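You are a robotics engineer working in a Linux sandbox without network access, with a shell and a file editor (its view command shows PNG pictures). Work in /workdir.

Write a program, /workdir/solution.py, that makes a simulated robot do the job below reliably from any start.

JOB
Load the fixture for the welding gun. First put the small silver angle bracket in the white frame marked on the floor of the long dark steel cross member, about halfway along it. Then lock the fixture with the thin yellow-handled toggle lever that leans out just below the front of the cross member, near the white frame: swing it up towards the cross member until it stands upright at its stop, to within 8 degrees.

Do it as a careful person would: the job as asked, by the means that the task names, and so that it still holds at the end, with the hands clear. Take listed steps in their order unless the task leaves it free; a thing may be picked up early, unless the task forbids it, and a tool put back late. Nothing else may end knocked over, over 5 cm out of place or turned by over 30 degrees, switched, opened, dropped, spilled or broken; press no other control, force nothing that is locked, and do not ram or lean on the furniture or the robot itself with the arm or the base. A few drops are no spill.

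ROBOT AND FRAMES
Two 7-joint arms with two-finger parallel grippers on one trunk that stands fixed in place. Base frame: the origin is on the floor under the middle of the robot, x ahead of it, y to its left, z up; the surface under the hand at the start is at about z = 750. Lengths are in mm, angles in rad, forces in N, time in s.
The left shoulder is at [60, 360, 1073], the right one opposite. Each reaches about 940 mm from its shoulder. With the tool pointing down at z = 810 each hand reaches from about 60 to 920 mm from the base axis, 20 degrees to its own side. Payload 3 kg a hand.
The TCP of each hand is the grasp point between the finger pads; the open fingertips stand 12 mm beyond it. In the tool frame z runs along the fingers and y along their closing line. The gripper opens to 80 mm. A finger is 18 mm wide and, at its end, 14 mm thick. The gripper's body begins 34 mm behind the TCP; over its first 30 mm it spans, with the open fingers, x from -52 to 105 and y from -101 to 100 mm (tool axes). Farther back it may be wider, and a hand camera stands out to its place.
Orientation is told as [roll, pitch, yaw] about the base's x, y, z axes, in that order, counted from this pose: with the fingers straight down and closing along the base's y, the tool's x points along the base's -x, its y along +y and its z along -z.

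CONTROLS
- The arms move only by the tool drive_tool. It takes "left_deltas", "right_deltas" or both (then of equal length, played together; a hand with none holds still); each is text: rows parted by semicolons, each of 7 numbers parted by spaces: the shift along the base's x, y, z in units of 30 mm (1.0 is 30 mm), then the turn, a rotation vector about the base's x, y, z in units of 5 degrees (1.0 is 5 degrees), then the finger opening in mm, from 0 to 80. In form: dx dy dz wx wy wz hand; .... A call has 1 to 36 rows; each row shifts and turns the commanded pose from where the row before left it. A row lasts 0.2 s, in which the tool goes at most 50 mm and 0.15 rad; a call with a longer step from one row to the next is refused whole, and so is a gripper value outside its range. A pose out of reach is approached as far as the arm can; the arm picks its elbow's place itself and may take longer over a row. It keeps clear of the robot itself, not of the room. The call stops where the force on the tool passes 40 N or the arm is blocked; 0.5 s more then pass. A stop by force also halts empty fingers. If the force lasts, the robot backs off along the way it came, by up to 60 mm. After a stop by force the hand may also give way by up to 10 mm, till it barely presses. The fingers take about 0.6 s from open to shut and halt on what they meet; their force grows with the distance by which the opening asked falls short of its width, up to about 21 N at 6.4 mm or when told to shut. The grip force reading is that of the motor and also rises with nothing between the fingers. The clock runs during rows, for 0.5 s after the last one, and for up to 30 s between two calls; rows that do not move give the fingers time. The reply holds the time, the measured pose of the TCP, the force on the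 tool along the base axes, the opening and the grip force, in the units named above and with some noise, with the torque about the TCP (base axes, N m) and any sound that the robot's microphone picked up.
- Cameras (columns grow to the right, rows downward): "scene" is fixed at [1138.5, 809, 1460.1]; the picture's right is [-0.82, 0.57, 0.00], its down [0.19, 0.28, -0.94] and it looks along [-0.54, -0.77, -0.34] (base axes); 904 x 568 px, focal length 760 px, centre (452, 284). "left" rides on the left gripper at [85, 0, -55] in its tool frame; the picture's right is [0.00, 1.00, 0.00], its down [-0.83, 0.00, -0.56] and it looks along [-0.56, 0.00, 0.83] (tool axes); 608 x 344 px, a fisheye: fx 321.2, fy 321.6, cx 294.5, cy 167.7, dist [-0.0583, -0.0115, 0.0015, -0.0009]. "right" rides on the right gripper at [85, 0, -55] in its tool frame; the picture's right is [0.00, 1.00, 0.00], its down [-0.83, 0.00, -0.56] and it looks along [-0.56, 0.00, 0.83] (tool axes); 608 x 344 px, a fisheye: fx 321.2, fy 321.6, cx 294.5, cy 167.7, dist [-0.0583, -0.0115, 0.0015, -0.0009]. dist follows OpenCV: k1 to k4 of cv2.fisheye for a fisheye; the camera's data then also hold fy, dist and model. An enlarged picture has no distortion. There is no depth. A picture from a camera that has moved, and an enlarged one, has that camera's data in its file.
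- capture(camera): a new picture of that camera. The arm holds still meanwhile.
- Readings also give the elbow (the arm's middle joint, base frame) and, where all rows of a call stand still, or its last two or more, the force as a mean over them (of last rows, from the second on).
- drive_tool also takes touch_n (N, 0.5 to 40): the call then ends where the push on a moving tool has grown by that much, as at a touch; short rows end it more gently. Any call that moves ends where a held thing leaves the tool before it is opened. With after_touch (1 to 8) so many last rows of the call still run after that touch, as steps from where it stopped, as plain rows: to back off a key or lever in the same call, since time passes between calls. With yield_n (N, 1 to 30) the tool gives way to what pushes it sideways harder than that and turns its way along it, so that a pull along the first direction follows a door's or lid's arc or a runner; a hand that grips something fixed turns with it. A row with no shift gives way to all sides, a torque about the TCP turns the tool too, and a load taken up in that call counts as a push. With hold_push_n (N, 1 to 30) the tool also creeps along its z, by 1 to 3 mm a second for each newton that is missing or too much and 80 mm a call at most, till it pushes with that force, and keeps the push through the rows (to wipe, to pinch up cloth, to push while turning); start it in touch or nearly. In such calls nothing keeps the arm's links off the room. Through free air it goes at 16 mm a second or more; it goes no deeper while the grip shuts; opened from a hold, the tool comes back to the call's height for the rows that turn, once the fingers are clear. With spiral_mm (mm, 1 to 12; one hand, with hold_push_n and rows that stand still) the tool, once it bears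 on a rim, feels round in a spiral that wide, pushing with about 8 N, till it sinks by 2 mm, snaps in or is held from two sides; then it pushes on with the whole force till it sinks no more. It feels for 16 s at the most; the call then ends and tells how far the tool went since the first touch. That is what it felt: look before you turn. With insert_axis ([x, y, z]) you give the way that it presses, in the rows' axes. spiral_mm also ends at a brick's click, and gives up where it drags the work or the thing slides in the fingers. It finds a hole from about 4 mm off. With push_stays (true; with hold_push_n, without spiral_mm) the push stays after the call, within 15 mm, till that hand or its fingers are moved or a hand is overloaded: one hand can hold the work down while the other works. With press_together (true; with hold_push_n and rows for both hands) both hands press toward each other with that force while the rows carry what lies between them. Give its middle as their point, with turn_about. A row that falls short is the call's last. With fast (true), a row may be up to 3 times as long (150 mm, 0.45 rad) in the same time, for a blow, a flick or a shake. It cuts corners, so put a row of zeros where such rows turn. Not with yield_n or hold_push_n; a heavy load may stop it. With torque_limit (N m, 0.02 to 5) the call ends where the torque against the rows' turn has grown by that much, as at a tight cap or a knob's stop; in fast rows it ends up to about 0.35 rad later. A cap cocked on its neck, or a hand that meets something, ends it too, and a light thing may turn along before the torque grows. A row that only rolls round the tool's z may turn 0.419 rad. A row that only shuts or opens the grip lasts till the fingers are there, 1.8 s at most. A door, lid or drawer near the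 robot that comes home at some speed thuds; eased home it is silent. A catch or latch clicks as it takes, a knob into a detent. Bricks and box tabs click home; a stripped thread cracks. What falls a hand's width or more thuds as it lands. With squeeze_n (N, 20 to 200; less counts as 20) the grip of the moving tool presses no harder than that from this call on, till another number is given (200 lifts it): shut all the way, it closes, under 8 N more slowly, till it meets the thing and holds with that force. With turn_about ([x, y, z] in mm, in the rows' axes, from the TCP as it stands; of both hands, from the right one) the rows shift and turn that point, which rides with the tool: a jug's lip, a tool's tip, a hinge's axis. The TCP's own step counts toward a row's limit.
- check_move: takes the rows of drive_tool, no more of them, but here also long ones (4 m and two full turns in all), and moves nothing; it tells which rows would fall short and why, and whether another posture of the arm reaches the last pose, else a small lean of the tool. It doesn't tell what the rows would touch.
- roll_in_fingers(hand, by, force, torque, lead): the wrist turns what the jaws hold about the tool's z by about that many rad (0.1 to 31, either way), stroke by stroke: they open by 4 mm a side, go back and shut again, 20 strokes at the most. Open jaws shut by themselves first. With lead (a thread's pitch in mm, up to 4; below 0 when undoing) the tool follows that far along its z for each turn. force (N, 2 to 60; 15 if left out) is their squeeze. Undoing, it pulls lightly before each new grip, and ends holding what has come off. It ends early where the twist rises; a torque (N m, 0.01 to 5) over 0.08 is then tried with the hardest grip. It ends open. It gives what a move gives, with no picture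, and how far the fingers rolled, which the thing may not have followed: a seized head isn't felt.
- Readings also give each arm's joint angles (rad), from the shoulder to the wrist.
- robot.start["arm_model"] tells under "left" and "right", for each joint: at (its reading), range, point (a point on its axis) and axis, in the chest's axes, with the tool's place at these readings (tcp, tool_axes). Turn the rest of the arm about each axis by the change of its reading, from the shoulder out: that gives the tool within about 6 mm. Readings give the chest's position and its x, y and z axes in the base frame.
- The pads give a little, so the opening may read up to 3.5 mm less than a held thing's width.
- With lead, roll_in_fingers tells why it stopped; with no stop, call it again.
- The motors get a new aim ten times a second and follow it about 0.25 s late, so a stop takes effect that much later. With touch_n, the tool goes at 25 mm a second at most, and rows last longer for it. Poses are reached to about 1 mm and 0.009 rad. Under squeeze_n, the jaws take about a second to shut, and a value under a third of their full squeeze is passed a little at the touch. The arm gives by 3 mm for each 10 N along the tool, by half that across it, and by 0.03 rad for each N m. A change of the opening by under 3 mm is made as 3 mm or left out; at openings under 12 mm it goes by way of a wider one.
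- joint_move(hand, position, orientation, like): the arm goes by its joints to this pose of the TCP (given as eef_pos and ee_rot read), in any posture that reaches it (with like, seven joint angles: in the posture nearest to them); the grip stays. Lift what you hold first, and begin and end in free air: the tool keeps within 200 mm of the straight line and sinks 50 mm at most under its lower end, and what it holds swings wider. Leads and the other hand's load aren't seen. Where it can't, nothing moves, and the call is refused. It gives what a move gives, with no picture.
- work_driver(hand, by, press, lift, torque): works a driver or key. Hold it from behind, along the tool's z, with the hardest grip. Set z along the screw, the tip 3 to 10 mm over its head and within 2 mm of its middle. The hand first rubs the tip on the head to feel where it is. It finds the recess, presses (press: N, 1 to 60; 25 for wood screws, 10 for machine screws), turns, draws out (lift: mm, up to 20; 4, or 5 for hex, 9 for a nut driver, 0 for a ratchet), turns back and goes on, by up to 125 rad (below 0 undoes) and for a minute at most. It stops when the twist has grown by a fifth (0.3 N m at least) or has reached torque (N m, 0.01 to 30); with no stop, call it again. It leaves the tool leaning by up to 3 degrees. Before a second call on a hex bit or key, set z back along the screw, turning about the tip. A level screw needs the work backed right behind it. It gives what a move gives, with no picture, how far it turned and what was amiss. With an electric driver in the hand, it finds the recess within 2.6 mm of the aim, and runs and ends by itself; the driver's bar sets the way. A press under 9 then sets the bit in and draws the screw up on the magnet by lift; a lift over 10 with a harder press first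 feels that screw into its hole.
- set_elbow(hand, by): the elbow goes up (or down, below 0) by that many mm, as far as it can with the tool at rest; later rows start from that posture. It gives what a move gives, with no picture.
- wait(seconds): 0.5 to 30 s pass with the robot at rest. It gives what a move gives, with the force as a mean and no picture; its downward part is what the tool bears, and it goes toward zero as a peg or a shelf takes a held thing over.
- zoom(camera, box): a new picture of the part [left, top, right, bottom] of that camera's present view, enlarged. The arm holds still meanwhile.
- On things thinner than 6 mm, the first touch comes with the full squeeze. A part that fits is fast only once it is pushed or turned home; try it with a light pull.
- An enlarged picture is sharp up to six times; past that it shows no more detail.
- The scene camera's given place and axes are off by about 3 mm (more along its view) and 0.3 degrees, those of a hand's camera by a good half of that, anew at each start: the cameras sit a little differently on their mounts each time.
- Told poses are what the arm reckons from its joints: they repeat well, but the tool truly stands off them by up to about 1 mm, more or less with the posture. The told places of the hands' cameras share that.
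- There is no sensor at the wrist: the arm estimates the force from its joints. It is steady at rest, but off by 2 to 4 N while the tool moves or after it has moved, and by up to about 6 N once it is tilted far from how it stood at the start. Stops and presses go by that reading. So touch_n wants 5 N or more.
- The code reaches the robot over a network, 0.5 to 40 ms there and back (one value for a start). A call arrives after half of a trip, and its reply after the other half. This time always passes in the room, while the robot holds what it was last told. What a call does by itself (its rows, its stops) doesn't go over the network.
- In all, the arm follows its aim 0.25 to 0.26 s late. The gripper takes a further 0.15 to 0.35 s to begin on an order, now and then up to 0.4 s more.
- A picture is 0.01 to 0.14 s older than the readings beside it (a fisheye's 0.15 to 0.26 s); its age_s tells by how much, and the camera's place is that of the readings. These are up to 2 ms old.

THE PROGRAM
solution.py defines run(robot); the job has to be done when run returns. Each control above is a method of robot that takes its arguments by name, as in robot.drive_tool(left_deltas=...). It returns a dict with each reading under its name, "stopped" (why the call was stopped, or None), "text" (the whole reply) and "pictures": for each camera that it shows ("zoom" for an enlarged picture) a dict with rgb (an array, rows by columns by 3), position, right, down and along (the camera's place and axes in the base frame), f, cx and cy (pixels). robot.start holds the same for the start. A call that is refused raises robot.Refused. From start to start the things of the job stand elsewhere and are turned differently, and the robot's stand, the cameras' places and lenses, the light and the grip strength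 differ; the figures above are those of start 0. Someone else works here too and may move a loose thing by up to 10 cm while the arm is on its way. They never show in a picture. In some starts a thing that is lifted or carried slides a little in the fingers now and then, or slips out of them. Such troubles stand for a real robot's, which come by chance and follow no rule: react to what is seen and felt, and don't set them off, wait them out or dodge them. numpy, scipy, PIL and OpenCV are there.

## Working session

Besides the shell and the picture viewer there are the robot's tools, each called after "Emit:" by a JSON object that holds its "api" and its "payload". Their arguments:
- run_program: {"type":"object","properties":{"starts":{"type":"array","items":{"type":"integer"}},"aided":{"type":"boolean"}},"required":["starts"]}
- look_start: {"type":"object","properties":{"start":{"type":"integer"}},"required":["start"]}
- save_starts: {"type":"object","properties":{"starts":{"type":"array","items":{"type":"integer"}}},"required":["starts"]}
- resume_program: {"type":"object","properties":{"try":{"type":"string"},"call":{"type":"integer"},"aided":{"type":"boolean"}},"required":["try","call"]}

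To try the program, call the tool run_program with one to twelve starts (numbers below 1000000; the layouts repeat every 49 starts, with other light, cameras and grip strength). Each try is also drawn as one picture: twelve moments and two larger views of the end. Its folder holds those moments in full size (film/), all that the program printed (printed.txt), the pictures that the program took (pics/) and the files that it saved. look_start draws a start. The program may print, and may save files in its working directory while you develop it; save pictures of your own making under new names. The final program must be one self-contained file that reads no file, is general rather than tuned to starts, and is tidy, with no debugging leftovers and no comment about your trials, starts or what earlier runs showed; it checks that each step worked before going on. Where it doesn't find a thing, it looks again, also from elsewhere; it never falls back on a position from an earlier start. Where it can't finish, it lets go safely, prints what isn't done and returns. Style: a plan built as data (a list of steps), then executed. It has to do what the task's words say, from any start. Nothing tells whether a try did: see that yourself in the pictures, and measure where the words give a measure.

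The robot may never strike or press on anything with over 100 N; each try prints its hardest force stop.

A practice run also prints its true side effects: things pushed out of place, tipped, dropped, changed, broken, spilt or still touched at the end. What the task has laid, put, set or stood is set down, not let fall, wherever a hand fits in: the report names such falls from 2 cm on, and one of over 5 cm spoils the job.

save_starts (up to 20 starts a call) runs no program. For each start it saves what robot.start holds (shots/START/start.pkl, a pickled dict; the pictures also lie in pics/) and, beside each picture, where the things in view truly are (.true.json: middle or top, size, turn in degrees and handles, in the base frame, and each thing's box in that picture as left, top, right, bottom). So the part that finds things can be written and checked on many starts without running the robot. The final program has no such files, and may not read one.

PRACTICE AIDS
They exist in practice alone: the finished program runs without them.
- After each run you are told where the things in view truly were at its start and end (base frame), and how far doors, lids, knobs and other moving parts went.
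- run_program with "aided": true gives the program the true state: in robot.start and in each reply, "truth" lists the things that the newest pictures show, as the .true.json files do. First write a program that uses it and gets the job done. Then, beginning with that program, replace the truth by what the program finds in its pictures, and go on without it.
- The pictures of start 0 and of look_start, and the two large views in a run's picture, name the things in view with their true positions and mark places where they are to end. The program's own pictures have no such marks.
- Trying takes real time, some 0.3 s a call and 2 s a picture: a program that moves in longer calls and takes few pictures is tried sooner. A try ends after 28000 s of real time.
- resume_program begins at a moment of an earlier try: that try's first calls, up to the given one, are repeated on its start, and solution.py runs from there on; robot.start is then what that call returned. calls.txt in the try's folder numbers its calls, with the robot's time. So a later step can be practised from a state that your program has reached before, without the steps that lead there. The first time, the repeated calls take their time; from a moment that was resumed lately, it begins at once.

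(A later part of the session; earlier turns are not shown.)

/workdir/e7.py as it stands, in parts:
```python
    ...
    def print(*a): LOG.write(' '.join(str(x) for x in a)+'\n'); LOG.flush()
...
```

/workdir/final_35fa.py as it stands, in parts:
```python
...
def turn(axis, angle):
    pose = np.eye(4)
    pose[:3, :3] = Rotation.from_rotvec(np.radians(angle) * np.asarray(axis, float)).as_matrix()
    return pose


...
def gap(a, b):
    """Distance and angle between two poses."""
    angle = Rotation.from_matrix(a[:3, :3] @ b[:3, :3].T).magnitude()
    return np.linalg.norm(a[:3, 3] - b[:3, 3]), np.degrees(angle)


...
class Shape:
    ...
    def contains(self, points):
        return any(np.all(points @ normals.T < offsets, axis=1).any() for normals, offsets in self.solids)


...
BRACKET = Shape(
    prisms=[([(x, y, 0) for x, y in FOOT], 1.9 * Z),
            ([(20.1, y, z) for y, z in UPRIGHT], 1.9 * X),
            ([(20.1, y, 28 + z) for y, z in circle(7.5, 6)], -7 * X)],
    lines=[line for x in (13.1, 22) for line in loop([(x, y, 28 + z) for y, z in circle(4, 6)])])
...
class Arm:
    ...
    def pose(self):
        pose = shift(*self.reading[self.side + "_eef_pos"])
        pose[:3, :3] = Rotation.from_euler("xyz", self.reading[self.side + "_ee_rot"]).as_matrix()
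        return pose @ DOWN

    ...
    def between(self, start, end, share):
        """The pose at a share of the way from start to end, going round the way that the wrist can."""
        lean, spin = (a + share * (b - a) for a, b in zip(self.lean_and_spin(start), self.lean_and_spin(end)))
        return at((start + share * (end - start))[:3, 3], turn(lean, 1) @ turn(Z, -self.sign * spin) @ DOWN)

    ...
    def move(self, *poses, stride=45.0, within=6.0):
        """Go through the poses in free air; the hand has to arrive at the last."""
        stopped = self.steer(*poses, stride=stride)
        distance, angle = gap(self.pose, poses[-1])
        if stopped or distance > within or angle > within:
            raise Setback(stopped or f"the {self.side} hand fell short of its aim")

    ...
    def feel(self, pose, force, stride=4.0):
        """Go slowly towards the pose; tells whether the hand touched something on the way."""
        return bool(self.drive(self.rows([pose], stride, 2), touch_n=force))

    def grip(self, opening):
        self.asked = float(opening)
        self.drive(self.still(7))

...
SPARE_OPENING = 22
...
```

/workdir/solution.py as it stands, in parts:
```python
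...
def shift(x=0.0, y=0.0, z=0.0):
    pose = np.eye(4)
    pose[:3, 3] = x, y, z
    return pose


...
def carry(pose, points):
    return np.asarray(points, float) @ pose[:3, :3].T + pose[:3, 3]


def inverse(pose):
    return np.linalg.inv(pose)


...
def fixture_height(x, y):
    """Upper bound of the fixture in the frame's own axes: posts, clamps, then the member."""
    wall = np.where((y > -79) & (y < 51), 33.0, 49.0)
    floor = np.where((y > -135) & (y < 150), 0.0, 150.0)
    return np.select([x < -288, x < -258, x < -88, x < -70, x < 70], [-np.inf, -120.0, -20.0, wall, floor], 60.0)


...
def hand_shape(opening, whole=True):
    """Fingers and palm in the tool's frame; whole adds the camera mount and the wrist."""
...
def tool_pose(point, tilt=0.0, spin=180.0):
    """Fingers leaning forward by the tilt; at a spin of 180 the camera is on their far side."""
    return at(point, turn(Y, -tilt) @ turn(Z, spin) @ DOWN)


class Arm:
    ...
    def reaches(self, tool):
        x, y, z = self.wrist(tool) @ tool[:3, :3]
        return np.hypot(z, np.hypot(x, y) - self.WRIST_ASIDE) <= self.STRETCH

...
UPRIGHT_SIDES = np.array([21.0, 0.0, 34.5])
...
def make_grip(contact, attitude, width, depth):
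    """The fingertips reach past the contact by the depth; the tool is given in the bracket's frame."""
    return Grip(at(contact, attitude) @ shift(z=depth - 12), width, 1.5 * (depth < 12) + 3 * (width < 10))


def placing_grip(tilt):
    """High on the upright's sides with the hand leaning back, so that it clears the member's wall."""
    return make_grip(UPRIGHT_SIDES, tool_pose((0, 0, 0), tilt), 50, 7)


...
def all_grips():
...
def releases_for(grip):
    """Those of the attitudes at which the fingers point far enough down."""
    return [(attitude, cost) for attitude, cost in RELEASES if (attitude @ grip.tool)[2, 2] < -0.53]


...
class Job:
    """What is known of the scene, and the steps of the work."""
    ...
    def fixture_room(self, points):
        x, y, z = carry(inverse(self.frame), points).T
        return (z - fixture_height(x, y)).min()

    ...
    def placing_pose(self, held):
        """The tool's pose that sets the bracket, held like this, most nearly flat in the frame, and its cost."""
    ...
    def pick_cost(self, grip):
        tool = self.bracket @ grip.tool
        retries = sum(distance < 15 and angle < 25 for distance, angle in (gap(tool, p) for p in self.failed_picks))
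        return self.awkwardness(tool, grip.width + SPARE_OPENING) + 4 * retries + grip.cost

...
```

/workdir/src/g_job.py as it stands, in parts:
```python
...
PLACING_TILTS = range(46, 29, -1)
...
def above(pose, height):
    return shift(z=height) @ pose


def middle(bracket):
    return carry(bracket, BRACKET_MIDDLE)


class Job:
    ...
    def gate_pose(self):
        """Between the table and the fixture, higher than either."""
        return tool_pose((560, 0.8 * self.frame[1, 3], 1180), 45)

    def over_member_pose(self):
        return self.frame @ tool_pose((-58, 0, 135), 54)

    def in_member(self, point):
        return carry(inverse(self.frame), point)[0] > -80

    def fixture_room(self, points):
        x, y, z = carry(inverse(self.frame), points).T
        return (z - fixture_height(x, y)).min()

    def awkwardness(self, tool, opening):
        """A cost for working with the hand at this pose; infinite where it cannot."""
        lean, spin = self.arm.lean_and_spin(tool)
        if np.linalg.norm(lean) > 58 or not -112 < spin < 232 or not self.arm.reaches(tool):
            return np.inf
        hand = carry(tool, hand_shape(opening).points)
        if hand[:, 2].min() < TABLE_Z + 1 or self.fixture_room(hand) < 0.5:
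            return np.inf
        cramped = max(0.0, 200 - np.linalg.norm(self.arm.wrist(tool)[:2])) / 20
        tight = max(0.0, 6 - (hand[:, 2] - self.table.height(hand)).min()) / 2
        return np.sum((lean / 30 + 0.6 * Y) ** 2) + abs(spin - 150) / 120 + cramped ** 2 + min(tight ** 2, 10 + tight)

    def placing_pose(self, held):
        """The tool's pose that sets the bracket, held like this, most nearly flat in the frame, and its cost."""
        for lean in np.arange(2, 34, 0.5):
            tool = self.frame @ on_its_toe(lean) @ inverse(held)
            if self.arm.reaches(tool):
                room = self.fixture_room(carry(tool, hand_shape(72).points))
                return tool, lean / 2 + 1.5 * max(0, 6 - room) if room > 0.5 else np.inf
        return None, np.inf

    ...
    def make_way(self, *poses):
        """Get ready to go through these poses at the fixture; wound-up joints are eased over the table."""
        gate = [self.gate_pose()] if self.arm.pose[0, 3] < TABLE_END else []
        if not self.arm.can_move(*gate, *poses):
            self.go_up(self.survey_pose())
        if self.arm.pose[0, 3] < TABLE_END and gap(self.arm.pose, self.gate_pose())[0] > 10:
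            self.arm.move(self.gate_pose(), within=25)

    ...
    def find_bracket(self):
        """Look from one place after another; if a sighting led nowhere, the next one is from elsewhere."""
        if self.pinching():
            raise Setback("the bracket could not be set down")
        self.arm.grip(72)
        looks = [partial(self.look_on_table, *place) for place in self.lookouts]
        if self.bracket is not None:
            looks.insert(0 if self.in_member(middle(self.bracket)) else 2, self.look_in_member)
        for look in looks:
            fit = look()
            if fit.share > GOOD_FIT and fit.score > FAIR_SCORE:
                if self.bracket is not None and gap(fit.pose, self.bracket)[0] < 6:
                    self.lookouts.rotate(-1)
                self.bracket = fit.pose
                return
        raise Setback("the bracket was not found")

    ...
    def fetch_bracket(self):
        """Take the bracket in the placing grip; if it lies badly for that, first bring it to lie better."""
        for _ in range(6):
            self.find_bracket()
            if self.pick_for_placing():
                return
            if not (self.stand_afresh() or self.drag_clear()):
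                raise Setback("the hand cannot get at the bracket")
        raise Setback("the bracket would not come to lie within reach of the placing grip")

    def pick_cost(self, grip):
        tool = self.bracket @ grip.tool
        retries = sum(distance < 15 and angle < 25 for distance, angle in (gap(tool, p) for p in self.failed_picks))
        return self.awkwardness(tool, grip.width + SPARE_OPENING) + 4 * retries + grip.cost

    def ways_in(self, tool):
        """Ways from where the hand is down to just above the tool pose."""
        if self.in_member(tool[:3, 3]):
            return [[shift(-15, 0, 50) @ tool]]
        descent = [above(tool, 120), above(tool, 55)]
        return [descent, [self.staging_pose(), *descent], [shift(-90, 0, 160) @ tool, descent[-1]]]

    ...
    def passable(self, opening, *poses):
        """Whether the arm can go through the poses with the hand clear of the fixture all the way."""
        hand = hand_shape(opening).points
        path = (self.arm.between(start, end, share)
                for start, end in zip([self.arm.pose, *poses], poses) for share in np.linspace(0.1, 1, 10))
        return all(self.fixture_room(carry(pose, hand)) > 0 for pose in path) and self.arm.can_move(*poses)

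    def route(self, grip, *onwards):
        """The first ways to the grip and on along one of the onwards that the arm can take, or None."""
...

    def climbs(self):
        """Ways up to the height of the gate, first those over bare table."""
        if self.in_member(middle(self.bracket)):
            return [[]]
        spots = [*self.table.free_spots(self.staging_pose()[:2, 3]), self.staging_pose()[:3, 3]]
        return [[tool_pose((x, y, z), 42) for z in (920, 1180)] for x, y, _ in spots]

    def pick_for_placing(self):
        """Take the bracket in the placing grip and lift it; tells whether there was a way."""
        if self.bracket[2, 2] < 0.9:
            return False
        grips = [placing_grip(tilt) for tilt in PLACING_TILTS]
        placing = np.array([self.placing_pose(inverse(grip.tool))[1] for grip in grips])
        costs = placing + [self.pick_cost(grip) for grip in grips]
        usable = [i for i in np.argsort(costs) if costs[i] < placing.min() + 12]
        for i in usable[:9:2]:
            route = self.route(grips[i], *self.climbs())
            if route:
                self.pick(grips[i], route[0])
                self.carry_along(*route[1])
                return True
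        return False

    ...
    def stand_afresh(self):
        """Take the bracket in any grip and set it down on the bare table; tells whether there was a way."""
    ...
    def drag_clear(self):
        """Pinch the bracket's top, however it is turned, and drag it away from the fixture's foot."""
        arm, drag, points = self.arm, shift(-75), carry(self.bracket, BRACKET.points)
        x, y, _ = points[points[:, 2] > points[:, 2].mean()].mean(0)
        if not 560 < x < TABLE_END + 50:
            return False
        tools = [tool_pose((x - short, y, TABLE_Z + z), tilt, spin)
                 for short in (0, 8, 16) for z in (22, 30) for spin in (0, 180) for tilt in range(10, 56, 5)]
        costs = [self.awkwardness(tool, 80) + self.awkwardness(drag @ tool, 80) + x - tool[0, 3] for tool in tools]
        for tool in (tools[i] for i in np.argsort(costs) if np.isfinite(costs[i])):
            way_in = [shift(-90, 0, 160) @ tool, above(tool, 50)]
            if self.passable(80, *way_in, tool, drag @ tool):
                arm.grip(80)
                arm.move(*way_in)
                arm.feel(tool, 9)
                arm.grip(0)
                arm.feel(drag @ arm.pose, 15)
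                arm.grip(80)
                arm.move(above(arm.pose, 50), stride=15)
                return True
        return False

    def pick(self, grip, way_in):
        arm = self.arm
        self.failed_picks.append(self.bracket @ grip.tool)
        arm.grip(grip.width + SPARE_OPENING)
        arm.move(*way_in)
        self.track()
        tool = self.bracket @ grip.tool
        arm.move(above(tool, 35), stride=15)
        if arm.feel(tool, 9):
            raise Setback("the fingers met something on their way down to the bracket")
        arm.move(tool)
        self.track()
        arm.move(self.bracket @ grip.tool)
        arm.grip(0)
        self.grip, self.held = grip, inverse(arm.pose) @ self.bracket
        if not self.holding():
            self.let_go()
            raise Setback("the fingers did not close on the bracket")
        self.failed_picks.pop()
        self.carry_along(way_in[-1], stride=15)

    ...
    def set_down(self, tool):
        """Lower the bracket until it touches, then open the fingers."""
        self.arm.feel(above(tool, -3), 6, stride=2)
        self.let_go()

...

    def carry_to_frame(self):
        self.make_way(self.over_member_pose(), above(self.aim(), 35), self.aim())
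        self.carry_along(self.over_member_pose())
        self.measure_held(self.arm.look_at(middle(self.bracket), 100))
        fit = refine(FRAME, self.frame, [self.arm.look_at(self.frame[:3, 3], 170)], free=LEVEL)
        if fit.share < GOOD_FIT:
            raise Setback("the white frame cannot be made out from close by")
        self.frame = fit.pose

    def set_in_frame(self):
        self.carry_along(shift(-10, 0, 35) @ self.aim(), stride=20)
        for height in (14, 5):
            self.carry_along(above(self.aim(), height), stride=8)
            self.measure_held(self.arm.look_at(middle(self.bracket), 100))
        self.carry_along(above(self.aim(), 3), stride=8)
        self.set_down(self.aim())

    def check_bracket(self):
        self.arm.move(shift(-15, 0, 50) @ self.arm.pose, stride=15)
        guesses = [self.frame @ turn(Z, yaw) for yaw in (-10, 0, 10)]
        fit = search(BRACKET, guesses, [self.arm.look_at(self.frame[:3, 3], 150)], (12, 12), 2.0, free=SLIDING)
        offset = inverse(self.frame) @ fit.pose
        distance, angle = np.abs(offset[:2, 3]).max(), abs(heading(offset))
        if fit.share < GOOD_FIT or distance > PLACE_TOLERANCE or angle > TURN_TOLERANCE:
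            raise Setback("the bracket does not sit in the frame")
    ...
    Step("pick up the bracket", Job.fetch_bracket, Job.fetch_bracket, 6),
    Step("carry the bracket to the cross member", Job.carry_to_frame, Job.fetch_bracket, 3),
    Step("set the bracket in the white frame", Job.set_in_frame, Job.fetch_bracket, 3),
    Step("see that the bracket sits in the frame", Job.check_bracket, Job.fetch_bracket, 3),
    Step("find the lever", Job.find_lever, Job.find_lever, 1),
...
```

```bash
cd /workdir && cat src/d_table.py | sed -n 1,200p; ls shots | head -60 | tr '\n' ' '; cat p3.py | head -40
```

```text
def grow(mask, cells):
    disc = cv2.getStructuringElement(cv2.MORPH_ELLIPSE, (2 * cells + 1,) * 2)
    return cv2.dilate(mask.astype(np.uint8), disc) > 0


def hues(image, blur):
    """The shares of red, green and blue in each pixel."""
    image = cv2.GaussianBlur(image.astype(np.float32), (0, 0), blur)
    return cv2.split(image / (image.sum(2, keepdims=True) + 20))


def grey_only(view, point):
    """Heed only the edges in and round patches of grey, for things at about this point."""
    red, green, blue = hues(view.rgb, 2.0)
    coloured = (np.abs(red - green) > 0.09) | (np.abs(green - blue) > 0.07)
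    scale = view.pixels_per_mm(point)
    view.heeded = grow(~grow(coloured, round(1.5 * scale)), round(14 * scale))
    return view


def yellow_only(view):
    red, green, blue = cv2.split(view.rgb.astype(np.float32))
    yellow = (np.minimum(red, 1.25 * green) - blue) / (red + green + blue + 30)
    view.rgb = view.rgb * np.clip((yellow - 0.17) / 0.1, 0, 1)[..., None]
    return view


def lying(attitude, spot):
    """The bracket in this attitude with its middle over the spot and its lowest point level with it."""
    pose = at((0, 0, 0), attitude)
    middle, lowest = carry(pose, BRACKET_MIDDLE), carry(pose, BRACKET.corners)[:, 2].min()
    return at((spot[0] - middle[0], spot[1] - middle[1], spot[2] - lowest), pose)


def tell_legs_apart(fit, views, floor):
    """The better of the fit and its look-alike, rated view by view, as views disagree a little.

    A pose that reaches well below the floor is a mirror image, and counts for nothing.
    """
    fits = []
    for pose in (fit.pose, refine(BRACKET, fit.pose @ LEGS_SWAPPED, views, 2.0).pose):
        _, shares, scores = zip(*(refine(BRACKET, pose, [view], 1.5, SHIFTING) for view in views))
        sunk = carry(pose, BRACKET.corners)[:, 2].min() < floor - 20
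        fits.append(Fit(pose, 0.0, 0.0) if sunk else Fit(pose, np.mean(shares), np.mean(scores)))
    return best_of(fits)


def find_resting(views, spot, extent=(24, 24)):
    """The bracket near the spot, lying on any of its sides."""
    poses = [lying(turn(Z, yaw) @ rest, spot) for rest in RESTING for yaw in range(0, 360, 10)]
    return tell_legs_apart(search(BRACKET, poses, views, extent), views, spot[2])


def find_leaning(views, spot):
    """The bracket near the spot in any attitude, as when it is propped up on something."""
    tilts = np.degrees(np.arccos(np.linspace(-0.8, 0.995, 130)))
    leans = [turn(Y, tilt) @ turn(Z, 137.508 * i) for i, tilt in enumerate(tilts)]
    poses = [lying(turn(Z, yaw) @ lean, spot) for lean in leans for yaw in range(0, 360, 18)]
    return tell_legs_apart(search(BRACKET, poses, views, (16, 16), 4.0, keep=60), views, spot[2])


class TableMap:
    """The table seen from above in square cells, sorted by colour."""

    CELL, CORNER, CELLS = 2.0, np.array([140.0, -640.0]), (270, 640)
    MAP_Z = TABLE_Z + 14

    def __init__(self, view):
        self.view = view
        self.places = self.CORNER + self.CELL * np.dstack(np.indices(self.CELLS))
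        points = np.dstack([self.places, np.full(self.CELLS, self.MAP_Z)])
        self.seen = ~grow(~view.sees(points.reshape(-1, 3)).reshape(self.CELLS), 8)
        red, green, blue = hues(view.sample(view.rgb, view.project(points)), 0.6)
        cast = np.median((green - blue)[self.seen])
        warmth = green - blue - cast
        self.blue = self.seen & (warmth < -0.05) & (red < green)
        self.warm = self.seen & (warmth > 0.03)
        self.grey = self.seen & (np.abs(red - green - cast / 2) < 0.06) & (np.abs(warmth) < 0.03)
        self.trays = np.zeros(self.CELLS, np.uint8)
        for outline in cv2.findContours(grow(self.blue, 1).astype(np.uint8), cv2.RETR_EXTERNAL,
                                        cv2.CHAIN_APPROX_SIMPLE)[0]:
            if cv2.contourArea(outline) * self.CELL ** 2 > 8000:
                cv2.fillConvexPoly(self.trays, cv2.convexHull(outline), 1)
        self.trays = self.trays > 0
        self.heights = np.zeros(self.CELLS)

    def cells(self, points):
        index = np.round((points[..., :2] - self.CORNER) / self.CELL).astype(int)
        return np.clip(index, 0, np.array(self.CELLS) - 1)

    def grey_spots(self, first, count=4):
        """Where the bracket may be: patches of grey in a tray, or grey that the first map lacks."""
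        fixed = grow(first.grey & ~first.trays | ~first.seen & ~self.trays, 4)
        amount = cv2.GaussianBlur(self.grey.astype(np.float32), (0, 0), 7)
        bulk = cv2.blur(self.grey.astype(np.float32), (61, 61)) > 0.45
        fresh = cv2.GaussianBlur((self.grey & ~fixed).astype(np.float32), (0, 0), 7)
        weight = np.where(grow(bulk, 10), 0.2 * fresh, fresh + 0.1 * amount)
        for _ in range(count):
            place = self.places.reshape(-1, 2)[weight.argmax()]
            weight[np.linalg.norm(self.places - place, axis=2) < 40] = 0
            yield np.append(place, TABLE_Z + 1.5)

    def measure_heights(self, bracket):
        """Estimate how high everything but the bracket stands; things count as a bit higher than wide."""
        rays = carry(bracket, BRACKET.corners) - self.view.eye
        shadow = self.view.eye + rays * (self.MAP_Z - self.view.eye[2]) / rays[:, 2:]
        own = np.zeros(self.CELLS, np.uint8)
        cv2.fillConvexPoly(own, cv2.convexHull(self.cells(shadow)[:, ::-1].astype(np.int32)), 1)
        things = (self.grey & ~grow(self.trays, 2) | grow(self.warm, 2)) & ~grow(own, 3)
        radii = cv2.distanceTransform(things.astype(np.uint8), cv2.DIST_L2, 3) * self.CELL
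        count, labels = cv2.connectedComponents(things.astype(np.uint8))
        self.heights = np.where(self.trays, np.where(grow(~self.trays, 3), 18.0, 3.0), 0.0)
        for label in range(1, count):
            thing = labels == label
            if thing.sum() * self.CELL ** 2 > 300 or self.warm[thing].sum() > 3:
                self.heights[grow(thing, 1)] = np.clip(2.4 * radii[thing].max(), 24, 110)

    def height(self, points):
        cells = self.cells(points)
        return TABLE_Z + self.heights[cells[..., 0], cells[..., 1]]

    def free_spots(self, near, count=2):
        """Places on the bare table with room round them, not far from the given one."""
        bare = self.seen & (self.heights == 0) & (self.places[..., 0] < 630)
        room = cv2.distanceTransform(bare.astype(np.uint8), cv2.DIST_L2, 5) * self.CELL
        merit = np.minimum(room, 100) - 0.15 * np.linalg.norm(self.places - near, axis=2)
        for _ in range(count):
            place = self.places.reshape(-1, 2)[merit.argmax()]
            merit[np.linalg.norm(self.places - place, axis=2) < 50] = -np.inf
            yield np.append(place, TABLE_Z)
0 1 10 11 12 13 14 15 16 17 18 19 2 20 21 22 23 24 25 26 27 28 29 3 30 31 32 33 34 35 36 37 38 39 4 40 41 42 43 44 45 46 47 48 49 5 50 51 6 7 8 9 
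def run(robot):
    robot = _Spy(robot)
    try: _depth(robot)
    except Exception: _log(traceback.format_exc()); raise
def _rel(job):
    r = job.arm.robot.capture(camera=job.arm.side); t = [t for t in r['truth'] if t['name'].startswith('reinf')][0]
    return np.array(t['centre']), t['tilt']
def _depth(robot, N=16):
    job = Job(robot); job.find_frame(); arm = job.arm; n = 0
    for _ in range(40):
        if n == N: return
        def once(job):
            nonlocal n
            job.find_bracket()
            if job.bracket[2, 2] < 0.95 or abs(heading(job.bracket)) > 40: return job.pick_to_stand_up()
            kind = 'deep' if n % 2 else 'high'
            grip = make_grip((21, 0, 8), tool_pose((0, 0, 0), 10), 50, 12 - 8) if n % 2 else placing_grip(44)
            route = job.route(job.bracket @ grip.tool, job.staging_pose())
            if not route: return job.pick_to_stand_up()
            n += 1
            try:
                job.pick(grip, route[0]); start = job.bracket.copy(); p = arm.pose
                q = at((430, 260, p[2, 3] + 15), p)
                job.carry_along(q, above(q, 60), shift(0, -80, 60) @ q, q, stride=25)
                c, t = _rel(job); e = c - carry(job.bracket, (0, 0, 22))
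                _log('##', kind, 'held', e.round(0).tolist(), t)
                job.carry_along(above(q, -55)); job.let_go(lying(job.bracket, (*middle(job.bracket)[:2], 750)) @ inverse(job.held))
            except Setback as e:
                _log('##', kind, 'SLIP' if 'left the tool' in str(e) else e); raise
        if attempt(job, once, robot.Refused): attempt(job, Job.put_aside, robot.Refused)
```

```bash
cd /workdir && cat > m1.py <<'EOF'
import pickle, sys, types, numpy as np
exec(open('solution.py').read())
start = pickle.load(open('shots/0/start.pkl', 'rb'))
robot = types.SimpleNamespace(start=start)
job = Job(robot); job.arm = job.arms['left']; job.frame = shift(972, 220, 1041.5)
job.table = types.SimpleNamespace(height=lambda p: np.full(len(p), 750.0))
for dx in range(-40, 41, 5):
    job.bracket = job.frame @ shift(dx)
    fine = [t for t in range(20, 70) if np.isfinite(job.pick_cost(placing_grip(t)))]
    coarse = sum(np.isfinite(job.pick_cost(g)) for g in all_grips() if releases_for(g))
    print(dx, 'coarse', coarse, 'fine tilts', fine, [round(job.placing_pose(inverse(placing_grip(t).tool))[1], 1) for t in fine])
EOF
python3 m1.py
```

```text
-40 coarse 2 fine tilts [38, 39, 40, 41, 42, 43, 44, 45, 46, 47, 48] [np.float64(8.0), np.float64(7.8), np.float64(7.2), np.float64(7.0), np.float64(6.5), np.float64(7.0), np.float64(5.8), np.float64(6.6), np.float64(7.0), np.float64(8.4), np.float64(9.8)]
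-35 coarse 1 fine tilts [40, 41, 42, 43, 44, 45] [np.float64(7.2), np.float64(7.0), np.float64(6.5), np.float64(7.0), np.float64(5.8), np.float64(6.6)]
-30 coarse 0 fine tilts [42, 43, 44, 45] [np.float64(6.5), np.float64(7.0), np.float64(5.8), np.float64(6.6)]
-25 coarse 0 fine tilts [44, 45] [np.float64(5.8), np.float64(6.6)]
-20 coarse 0 fine tilts [] []
-15 coarse 0 fine tilts [] []
-10 coarse 0 fine tilts [] []
-5 coarse 0 fine tilts [] []
0 coarse 0 fine tilts [] []
5 coarse 0 fine tilts [] []
10 coarse 0 fine tilts [] []
15 coarse 0 fine tilts [] []
20 coarse 0 fine tilts [] []
25 coarse 0 fine tilts [] []
30 coarse 0 fine tilts [] []
35 coarse 0 fine tilts [] []
40 coarse 0 fine tilts [] []
```

```bash
cd /workdir && cat > m1.py <<'EOF'
import pickle, sys, types, numpy as np
exec(open('solution.py').read())
start = pickle.load(open('shots/0/start.pkl', 'rb'))
robot = types.SimpleNamespace(start=start)
job = Job(robot); job.arm = job.arms['left']
job.table = types.SimpleNamespace(height=lambda p: np.full(len(p), 750.0))
for fy in (220, 20, 420):
  job.frame = shift(972, fy, 1041.5); print('fy', fy)
  for dx in range(-40, 41, 5):
    job.bracket = job.frame @ shift(dx); out = []
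    for depth in (7, 12, 17):
        for t in np.arange(20, 80, 0.5):
            tool = job.bracket @ make_grip(UPRIGHT_SIDES, tool_pose((0,0,0), t), 50, depth).tool
            if job.arm.reaches(tool):
                pts = carry(inverse(job.frame) @ tool, hand_shape(72).points); r = pts[:,2]-fixture_height(pts[:,0], pts[:,1])
                out.append('d%d t%.1f room %.1f at %s' % (depth, t, r.min(), hand_shape(72).points[r.argmin()].round(0).tolist())); break
    print(dx, ' | '.join(out))
EOF
python3 m1.py; for f in shots/*/pics/000_scene.true.json; do python3 -c "
import json,sys
d=json.load(open('$f')); d=d if isinstance(d,list) else d.get('things',d)
for t in d:
    if 'frame' in t['name']: print(t.get('top') or t.get('centre'))
"; done | sort | uniq -c
```

```text
fy 220
-40 d7 t37.5 room 14.1 at [-46.0, -17.0, -46.0] | d12 t38.5 room 5.9 at [-51.0, -17.0, -46.0] | d17 t39.5 room 0.1 at [-52.0, 16.0, -46.0]
-35 d7 t39.5 room 7.8 at [-52.0, 16.0, -46.0] | d12 t40.5 room 2.7 at [-52.0, 16.0, -46.0] | d17 t41.5 room -2.2 at [-52.0, 16.0, -46.0]
-30 d7 t41.5 room 5.2 at [-52.0, 16.0, -46.0] | d12 t42.5 room 0.3 at [-52.0, 16.0, -46.0] | d17 t44.0 room -5.1 at [-52.0, 16.0, -46.0]
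-25 d7 t43.5 room 2.7 at [-52.0, 16.0, -46.0] | d12 t45.0 room -2.7 at [-52.0, 16.0, -46.0] | d17 t47.0 room -7.7 at [-52.0, -17.0, -47.0]
-20 d7 t46.0 room -0.5 at [-52.0, 16.0, -46.0] | d12 t48.0 room -3.8 at [-52.0, -17.0, -50.0] | d17 t50.0 room -6.2 at [-52.0, -17.0, -55.0]
-15 d7 t48.5 room 0.6 at [-52.0, -17.0, -52.0] | d12 t51.0 room -2.7 at [-52.0, -17.0, -58.0] | d17 t53.5 room -6.0 at [-52.0, -17.0, -63.0]
-10 d7 t52.0 room -1.0 at [-52.0, -17.0, -58.0] | d12 t54.5 room -4.4 at [-52.0, -17.0, -63.0] | d17 t58.5 room -8.7 at [-52.0, -17.0, -70.0]
-5 d7 t55.5 room -1.5 at [-52.0, -17.0, -65.0] | d12 t59.5 room -7.6 at [-52.0, -17.0, -70.0]
0 d7 t60.5 room -6.6 at [-52.0, -17.0, -70.0]
5 
10 
15 
20 
25 
30 
35 
40 
fy 20
-40 
-35 
-30 
-25 
-20 
-15 
-10 
-5 
0 
5 
10 
15 
20 
25 
30 
35 
40 
fy 420
-40 d7 t33.5 room 17.4 at [-48.0, -17.0, -46.0] | d12 t34.5 room 10.0 at [-52.0, 16.0, -46.0] | d17 t35.0 room 5.3 at [-52.0, 16.0, -46.0]
-35 d7 t35.5 room 12.8 at [-52.0, 16.0, -46.0] | d12 t36.5 room 7.5 at [-52.0, 16.0, -46.0] | d17 t37.0 room 2.9 at [-52.0, 16.0, -46.0]
-30 d7 t37.5 room 10.3 at [-52.0, 16.0, -46.0] | d12 t38.5 room 5.1 at [-52.0, 16.0, -46.0] | d17 t39.5 room 0.1 at [-52.0, 16.0, -46.0]
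-25 d7 t39.5 room 7.8 at [-52.0, 16.0, -46.0] | d12 t40.5 room 2.7 at [-52.0, 16.0, -46.0] | d17 t41.5 room -2.2 at [-52.0, 16.0, -46.0]
-20 d7 t41.5 room 5.2 at [-52.0, 16.0, -46.0] | d12 t42.5 room 3.1 at [-52.0, -17.0, -50.0] | d17 t44.0 room 1.3 at [-52.0, -17.0, -55.0]
-15 d7 t43.5 room 7.4 at [-52.0, -17.0, -52.0] | d12 t45.0 room 5.4 at [-52.0, -17.0, -58.0] | d17 t47.0 room 2.8 at [-52.0, -17.0, -63.0]
-10 d7 t46.0 room 7.6 at [-52.0, -17.0, -58.0] | d12 t48.0 room 4.8 at [-52.0, -17.0, -63.0] | d17 t50.0 room 2.1 at [-52.0, -17.0, -68.0]
-5 d7 t49.0 room 8.4 at [-52.0, -17.0, -65.0] | d12 t51.0 room 5.4 at [-52.0, -17.0, -70.0] | d17 t54.0 room 0.9 at [-52.0, -17.0, -76.0]
0 d7 t52.0 room 7.0 at [-52.0, -17.0, -70.0] | d12 t55.0 room 2.3 at [-52.0, -17.0, -76.0] | d17 t59.5 room -4.9 at [-52.0, -17.0, -81.0]
5 d7 t56.0 room 4.9 at [-52.0, -17.0, -78.0] | d12 t61.0 room -4.2 at [-52.0, 16.0, -82.0]
10 d7 t62.0 room -3.6 at [-52.0, 16.0, -82.0]
15 
20 
25 
30 
35 
40 
      1 [970.0, -180.0, 1043.0]
      3 [970.0, 170.0, 1043.0]
     32 [970.0, 220.0, 1043.0]
      5 [970.0, 270.0, 1043.0]
      9 [970.0, 320.0, 1043.0]
      2 [970.0, 420.0, 1043.0]
```

```bash
cd /workdir && cat > m1.py <<'EOF'
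import pickle, sys, types, numpy as np
exec(open('solution.py').read())
start = pickle.load(open('shots/0/start.pkl', 'rb'))
robot = types.SimpleNamespace(start=start)
job = Job(robot); job.arm = job.arms['left']
side = np.c_[np.full(340, 21.), np.zeros(340), np.arange(340) / 10]
def bite(g):
    p = carry(inverse(g.tool), side); return ((abs(p[:, 0]) < 9) & (p[:, 2] < 12)).sum() / 10
room = lambda tool: job.fixture_room(carry(tool, hand_shape(72).points))
for fy in (220, 170):
  job.frame = shift(971, fy, 1042); print('fy', fy)
  for dx in (-30, -20, -15, -10, -5, 0, 5, 10):
    job.bracket = job.frame @ shift(dx); out = []
    for h, depth in ((34.5, 7), (38, 7), (36, 4), (38, 4), (34, 1), (36, 1), (34, -1)):
        for t in np.arange(20, 66, 0.5):
            g = make_grip((21, 0, h), tool_pose((0,0,0), t), 50, depth); tool = job.bracket @ g.tool
            if job.arm.reaches(tool):
                aim = job.placing_pose(inverse(g.tool))[0]
                out.append('t%2.0f b%4.1f r%4.1f/%4.1f' % (t, bite(g), room(tool), room(aim) if aim is not None else -99)); break
        else: out.append(' ' * 20)
    print('%3d' % dx, ' | '.join(out))
EOF
python3 m1.py
```

```text
fy 220
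-30 t41 b 8.7 r 5.9/ 7.6 | t41 b 5.2 r 9.4/11.4 | t40 b 3.2 r10.3/10.9 | t40 b 1.2 r12.3/12.9 | t40 b 1.2 r11.9/11.2 | t40 b 0.0 r13.2/12.4 | t40 b 0.0 r13.4/12.9
-20 t46 b 9.4 r 0.2/ 5.4 | t46 b 6.0 r 3.0/ 8.5 | t45 b 3.6 r 4.4/ 8.8 | t45 b 1.6 r 6.4/10.8 | t44 b 1.3 r 5.9/ 9.0 | t44 b 0.0 r 7.9/11.0 | t44 b 0.0 r 8.0/ 9.5
-15 t48 b 9.9 r 1.3/ 4.8 | t48 b 6.5 r 4.1/ 6.0 | t47 b 3.8 r 4.4/ 7.0 | t48 b 1.9 r 5.7/ 8.7 | t46 b 1.4 r 3.2/ 7.3 | t46 b 0.0 r 4.5/ 8.9 | t46 b 0.0 r 5.3/ 9.3
-10 t51 b10.6 r 0.5/ 1.9 | t52 b 7.2 r 3.3/ 5.0 | t50 b 4.2 r 3.7/ 5.6 | t50 b 2.2 r 5.7/ 7.6 | t48 b 1.5 r 4.1/ 6.7 | t49 b 0.0 r 5.4/ 7.9 | t48 b 0.0 r 4.4/ 7.1
 -5 t54 b10.5 r-0.0/-0.1 | t55 b 6.9 r 2.7/ 3.1 | t53 b 4.6 r 4.0/ 3.1 | t53 b 2.6 r 6.0/ 5.1 | t52 b 1.6 r 3.0/ 3.7 | t52 b 0.0 r 5.0/ 5.7 | t50 b 0.0 r 5.8/ 6.4
  0 t60 b 9.9 r-5.0/-6.7 | t60 b 6.4 r-1.5/-3.2 | t57 b 5.3 r 0.7/-1.0 | t57 b 3.3 r 2.7/ 1.0 | t55 b 1.7 r 2.2/ 0.4 | t55 b 0.0 r 4.2/ 1.0 | t54 b 0.0 r 3.4/ 1.7
  5                      |                      | t63 b 6.8 r-5.4/-10.6 | t63 b 4.8 r-3.4/-8.6 | t60 b 1.9 r-2.5/-6.8 | t60 b 0.0 r-0.5/-4.8 | t58 b 0.0 r-0.3/-4.7
 10                      |                      |                      |                      |                      |                      | t64 b 0.0 r-6.9/-14.2
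fy 170
-30 t46 b 9.4 r 0.2/-1.8 | t46 b 6.0 r 3.0/ 1.7 | t45 b 3.6 r 4.4/ 1.9 | t45 b 1.6 r 6.4/ 4.3 | t44 b 1.3 r 5.9/ 2.6 | t44 b 0.0 r 7.9/ 4.6 | t44 b 0.0 r 8.0/ 3.5
-20 t51 b10.6 r-6.8/-6.1 | t52 b 7.2 r-3.9/-3.0 | t50 b 4.2 r-2.1/-1.6 | t50 b 2.2 r-0.1/ 0.9 | t49 b 1.5 r-0.8/-0.9 | t49 b 0.0 r 1.2/ 1.5 | t48 b 0.0 r 1.8/ 0.8
-15 t54 b10.5 r-7.5/-8.9 | t55 b 6.9 r-4.7/-6.4 | t53 b 4.6 r-3.7/-4.3 | t54 b 2.7 r-2.4/-2.7 | t52 b 1.6 r-4.2/-2.9 | t52 b 0.0 r-2.2/-0.9 | t51 b 0.0 r-2.3/-0.7
-10 t59 b 9.9 r-9.5/-14.4 | t60 b 6.4 r-6.7/-10.9 | t57 b 5.3 r-6.3/-7.5 | t57 b 3.3 r-4.3/-5.1 | t55 b 1.7 r-5.2/-5.3 | t55 b 0.0 r-3.2/-2.9 | t54 b 0.0 r-4.1/-3.2
 -5                      |                      | t62 b 6.5 r-9.7/-12.1 | t62 b 4.6 r-8.5/-10.4 | t59 b 1.9 r-6.9/-9.4 | t60 b 0.0 r-5.7/-6.6 | t58 b 0.0 r-4.9/-5.7
  0                      |                      |                      |                      |                      |                      | t63 b 0.0 r-11.0/-12.6
  5                      |                      |                      |                      |                      |                      |                     
 10                      |                      |                      |                      |                      |                      |                     
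```

```bash
cd /workdir && cp -r src src_35fa && python3 - <<'EOF'
p='src/g_job.py'; s=open(p).read()
def rep(a,b):
    global s
    assert s.count(a)==1, (s.count(a), a)
    s=s.replace(a,b)
rep('''    def awkwardness(self, tool, opening):''','''    def hand_room(self, tool, opening):
        """The hand's clearance from the fixture at this pose; there is none where the arm does not reach."""
        return self.fixture_room(carry(tool, hand_shape(opening).points)) if self.arm.reaches(tool) else -np.inf

    def awkwardness(self, tool, opening):''')
rep('''                room = self.fixture_room(carry(tool, hand_shape(72).points))
''','''                room = self.hand_room(tool, 72)
''')
rep('''        for _ in range(6):
            self.find_bracket()
            if self.pick_for_placing():
                return
            if not (self.stand_afresh() or self.drag_clear()):
''','''        for _ in range(8):
            self.find_bracket()
            if self.pick_for_placing():
                return
            if not (self.draw_nearer(8) or self.stand_afresh() or self.drag_clear() or self.draw_nearer(0)):
''')
rep('''    def pick_cost(self, grip):
        tool = self.bracket @ grip.tool
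        retries = sum(distance < 15 and angle < 25 for distance, angle in (gap(tool, p) for p in self.failed_picks))
        return self.awkwardness(tool, grip.width + SPARE_OPENING) + 4 * retries + grip.cost
''','''    def failures_at(self, tool):
        return sum(distance < 15 and angle < 25 for distance, angle in (gap(tool, p) for p in self.failed_picks))

    def pick_cost(self, grip):
        tool = self.bracket @ grip.tool
        return self.awkwardness(tool, grip.width + SPARE_OPENING) + 4 * self.failures_at(tool) + grip.cost
''')
rep('''        if self.in_member(tool[:3, 3]):
            return [[self.over_member_pose(), self.gate_pose(), *onward]]
''','''        if self.in_member(tool[:3, 3]):
            via = [] if self.in_member(onward[0][:3, 3]) else [self.over_member_pose(), self.gate_pose()]
            return [[*via, *onward]]
''')
rep('''    def climbs(self):
        """Ways up to the height of the gate, first those over bare table."""
        if self.in_member(middle(self.bracket)):
            return [[]]
''','''    def ways_on(self, grip):
        """Ways towards the frame: straight within the member, else up to the gate's height over bare table."""
        if self.bracket_in_member():
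            return [[shift(-10, 0, 35) @ self.placing_pose(inverse(grip.tool))[0]]]
''')
rep('''route = self.route(grips[i], *self.climbs())''','''route = self.route(grips[i], *self.ways_on(grips[i]))''')
rep('''    def fixture_room(self, points):''','''    def bracket_in_member(self):
        return self.in_member(middle(self.bracket))

    def fixture_room(self, points):''')
rep('''looks.insert(0 if self.in_member(middle(self.bracket)) else 2''','''looks.insert(0 if self.bracket_in_member() else 2''')
rep('''        for tool in (tools[i] for i in np.argsort(costs) if np.isfinite(costs[i])):
            way_in = [shift(-90, 0, 160) @ tool, above(tool, 50)]
            if self.passable(80, *way_in, tool, drag @ tool):
                arm.grip(80)
                arm.move(*way_in)
                arm.feel(tool, 9)
                arm.grip(0)
                arm.feel(drag @ arm.pose, 15)
                arm.grip(80)
                arm.move(above(arm.pose, 50), stride=15)
                return True
        return False
''','''        return any(self.drag([shift(-90, 0, 160) @ tools[i], above(tools[i], 50)], tools[i], drag @ tools[i])
                   for i in np.argsort(costs) if np.isfinite(costs[i]))

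    def draw_nearer(self, least):
        """In the member, draw the bracket by its top to the dip in the near wall, where the hand gets lower."""
        if not self.bracket_in_member():
            return False
        points = carry(inverse(self.frame) @ self.bracket, BRACKET.points)
        x, y, z = points[points[:, 2] > points[:, 2].max() - 12].mean(0)
        pull = shift(min(-56 - points[:, 0].min(), 0), np.clip(y, -25, 0) - y)
        if np.linalg.norm(pull[:3, 3]) < least:
            return False
        options = []
        for spot in ((x + dx, y, z + dz) for dx in range(-30, 7, 2) for dz in range(-14, 13, 2)):
            for tilt in range(20, 67, 2):
                across, _, along = carry(inverse(tool_pose(spot, tilt)), points).T
                bite = np.clip(np.minimum(9 - np.abs(across), 12 - np.abs(along)), 0, 4).sum()
                if bite > 15:
                    tool = self.frame @ tool_pose(spot, tilt)
                    room = self.hand_room(tool, 80)
                    if room > 1.5 and not hand_shape(80).contains(carry(inverse(tool_pose(spot, tilt)), points)):
                        options.append((tilt / 10 - min(room, 5) - min(bite, 200) / 20, tool))
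        for _, tool in sorted(options, key=lambda option: option[0])[:20]:
            ends = (self.frame @ pull @ inverse(self.frame) @ tool @ shift(z=7) @ turn(Y, -pitch) @ shift(z=-7)
                    for pitch in range(0, 31, 2))
            end = next((end for end in ends if self.hand_room(end, 80) > 4), None)
            if end is not None and self.failures_at(tool) < 2 and self.drag([shift(-15, 0, 50) @ tool], tool, end):
                return True
        return False

    def drag(self, way_in, tool, end):
        """Shut the fingers at the tool pose, slide what they hold to the end pose and let go, if there is a way."""
        arm = self.arm
        if not self.passable(80, *way_in, tool, end):
            return False
        self.failed_picks.append(tool)
        arm.grip(80)
        arm.move(*way_in)
        arm.feel(tool, 9)
        arm.grip(0)
        arm.feel(end @ inverse(tool) @ arm.pose, 15)
        arm.grip(80)
        arm.move(way_in[-1] @ inverse(tool) @ arm.pose, stride=15)
        return True
''')
rep('''        arm, drag, points = self.arm, shift(-75), carry(self.bracket, BRACKET.points)
''','''        pull, points = shift(-75), carry(self.bracket, BRACKET.points)
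''')
rep('''self.awkwardness(drag @ tool, 80)''','''self.awkwardness(pull @ tool, 80)''')
rep('''tools[i], drag @ tools[i])''','''tools[i], pull @ tools[i])''')
rep('''        arm.move(above(tool, 35), stride=15)
''','''        arm.move(arm.between(tool, way_in[-1], 0.64), stride=15)
''')
rep('''    def carry_to_frame(self):
''','''    def carry_to_frame(self):
        if self.bracket_in_member():
            return
''')
rep('''        self.set_down(self.aim())

    def check_bracket(self):
        self.arm.move(shift(-15, 0, 50) @ self.arm.pose, stride=15)
''','''        self.set_down(self.aim())
        self.arm.move(shift(-15, 0, 50) @ self.arm.pose, stride=15)

    def check_bracket(self):
        stand = self.frame @ tool_pose((-25, 0, 90), 54)
        if not self.in_member(self.arm.pose[:3, 3]):
            self.make_way(self.over_member_pose(), stand)
            self.arm.move(self.over_member_pose(), stand, within=15)
''')
rep('''Job.set_in_frame, Job.fetch_bracket, 3),''','''Job.set_in_frame, Job.check_bracket, 3),''')
rep('''Job.check_bracket, Job.fetch_bracket, 3),''','''Job.check_bracket, Job.fetch_bracket, 12),''')
rep('''Job.carry_to_frame, Job.fetch_bracket, 3),''','''Job.carry_to_frame, Job.fetch_bracket, 6),''')
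open(p,'w').write(s)
EOF
cat src/[a-y]_*.py > cand.py
cat > m2.py <<'EOF'
import pickle, sys, types, time, numpy as np
exec(open('cand.py').read())
start = pickle.load(open('shots/0/start.pkl', 'rb'))
job = Job(types.SimpleNamespace(start=start)); job.arm = job.arms['left']
job.table = types.SimpleNamespace(height=lambda p: np.full(len(p), 750.0))
got = []
job.drag = lambda way, tool, end: got.append((tool, end)) or True
def rel(t):
    p = inverse(job.frame) @ t; return '(%.0f,%.0f t%.0f)' % (p[0, 3], p[2, 3], np.degrees(np.arctan2(p[0, 2], -p[2, 2])))
for fy in (220, 170):
    job.frame = shift(971, fy, 1042); print('fy', fy)
    for dx in (-44, -38, -34, -30, -25, -20, -10, -5, 0, 5, 10, 15):
        job.bracket = job.frame @ shift(dx); t0 = time.time(); got.clear()
        fine = [(t, round(float(job.placing_pose(inverse(placing_grip(t).tool))[1]), 1)) for t in PLACING_TILTS if np.isfinite(job.pick_cost(placing_grip(t)))]
        job.draw_nearer(8)
        print(dx, 'fine', [f[0] for f in fine], min([f[1] for f in fine], default=None), 'rake', [rel(t) for t in got[0]] if got else None, '%.1fs' % (time.time() - t0))
EOF
python3 m2.py
```

```text
fy 220
-44 fine [46, 45, 44, 43, 42, 41, 40, 39, 38, 37, 36] 5.5 rake None 0.0s
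-38 fine [46, 45, 44, 43, 42, 41, 40, 39, 38] 5.5 rake None 0.0s
-34 fine [45, 44, 43, 42, 41, 40] 5.5 rake None 0.0s
-30 fine [45, 44, 43, 42, 41] 5.5 rake None 0.0s
-25 fine [45, 44, 43] 5.5 rake ['(-9,41 t44)', '(-18,41 t44)'] 1.1s
-20 fine [] None rake ['(-4,43 t46)', '(-18,43 t46)'] 1.1s
-10 fine [] None rake ['(8,43 t52)', '(-16,44 t46)'] 0.9s
-5 fine [] None rake ['(13,45 t56)', '(-15,46 t48)'] 0.8s
0 fine [] None rake ['(14,45 t58)', '(-19,46 t48)'] 0.7s
5 fine [] None rake ['(19,51 t64)', '(-19,52 t54)'] 0.7s
10 fine [] None rake None 0.6s
15 fine [] None rake None 0.5s
fy 170
-44 fine [46, 45, 44, 43, 42, 41, 40] 16.5 rake None 0.0s
-38 fine [46, 45, 44, 43, 42] inf rake None 0.0s
-34 fine [45, 44] inf rake None 0.0s
-30 fine [] None rake None 0.0s
-25 fine [] None rake ['(-9,45 t48)', '(-18,45 t48)'] 0.8s
-20 fine [] None rake ['(-6,47 t50)', '(-20,47 t50)'] 0.5s
-10 fine [] None rake ['(6,51 t60)', '(-18,52 t54)'] 0.4s
-5 fine [] None rake None 0.4s
0 fine [] None rake None 0.4s
5 fine [] None rake None 0.4s
10 fine [] None rake None 0.4s
15 fine [] None rake None 0.4s
```

```bash
cd /workdir && cat > m3.py <<'EOF'
import pickle, sys, types, time, json, numpy as np
exec(open('cand.py').read())
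for n in range(49):
    d = json.load(open(f'shots/{n}/pics/000_scene.true.json')); d = d if isinstance(d, list) else d.get('things', d)
    f = [t for t in d if 'frame' in t['name']][0]; f = f.get('top') or f.get('centre')
    if abs(f[1]) > 200 and n: continue
    start = pickle.load(open(f'shots/{n}/start.pkl', 'rb'))
    job = Job(types.SimpleNamespace(start=start)); job.arm = job.arms['left' if f[1] > 0 else 'right']; job.frame = shift(*f)
    print(n, f, job.arm.shoulder.round(0), [(t, round(float(job.placing_pose(inverse(placing_grip(t).tool))[1]), 1)) for t in range(46, 29, -2)])
EOF
python3 m3.py
```

```text
0 [970.0, 220.0, 1043.0] [  60.  360. 1073.] [(46, 5.2), (44, 5.2), (42, 6.0), (40, 6.8), (38, 7.5), (36, 8.2), (34, 9.0), (32, 9.8), (30, 10.5)]
23 [970.0, 170.0, 1043.0] [  60.  360. 1073.] [(46, inf), (44, inf), (42, 17.0), (40, 15.6), (38, 15.2), (36, 13.8), (34, 11.5), (32, 12.3), (30, 13.0)]
25 [970.0, -180.0, 1043.0] [  60. -360. 1073.] [(46, inf), (44, 14.8), (42, 12.2), (40, 12.7), (38, 11.2), (36, 10.9), (34, 11.0), (32, 11.8), (30, 12.2)]
37 [970.0, 170.0, 1043.0] [  60.  360. 1073.] [(46, inf), (44, inf), (42, 17.0), (40, 14.6), (38, 15.2), (36, 13.8), (34, 11.5), (32, 12.3), (30, 13.0)]
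43 [970.0, 170.0, 1043.0] [  60.  360. 1073.] [(46, inf), (44, inf), (42, 17.0), (40, 15.6), (38, 15.2), (36, 13.8), (34, 11.5), (32, 12.3), (30, 13.0)]
```

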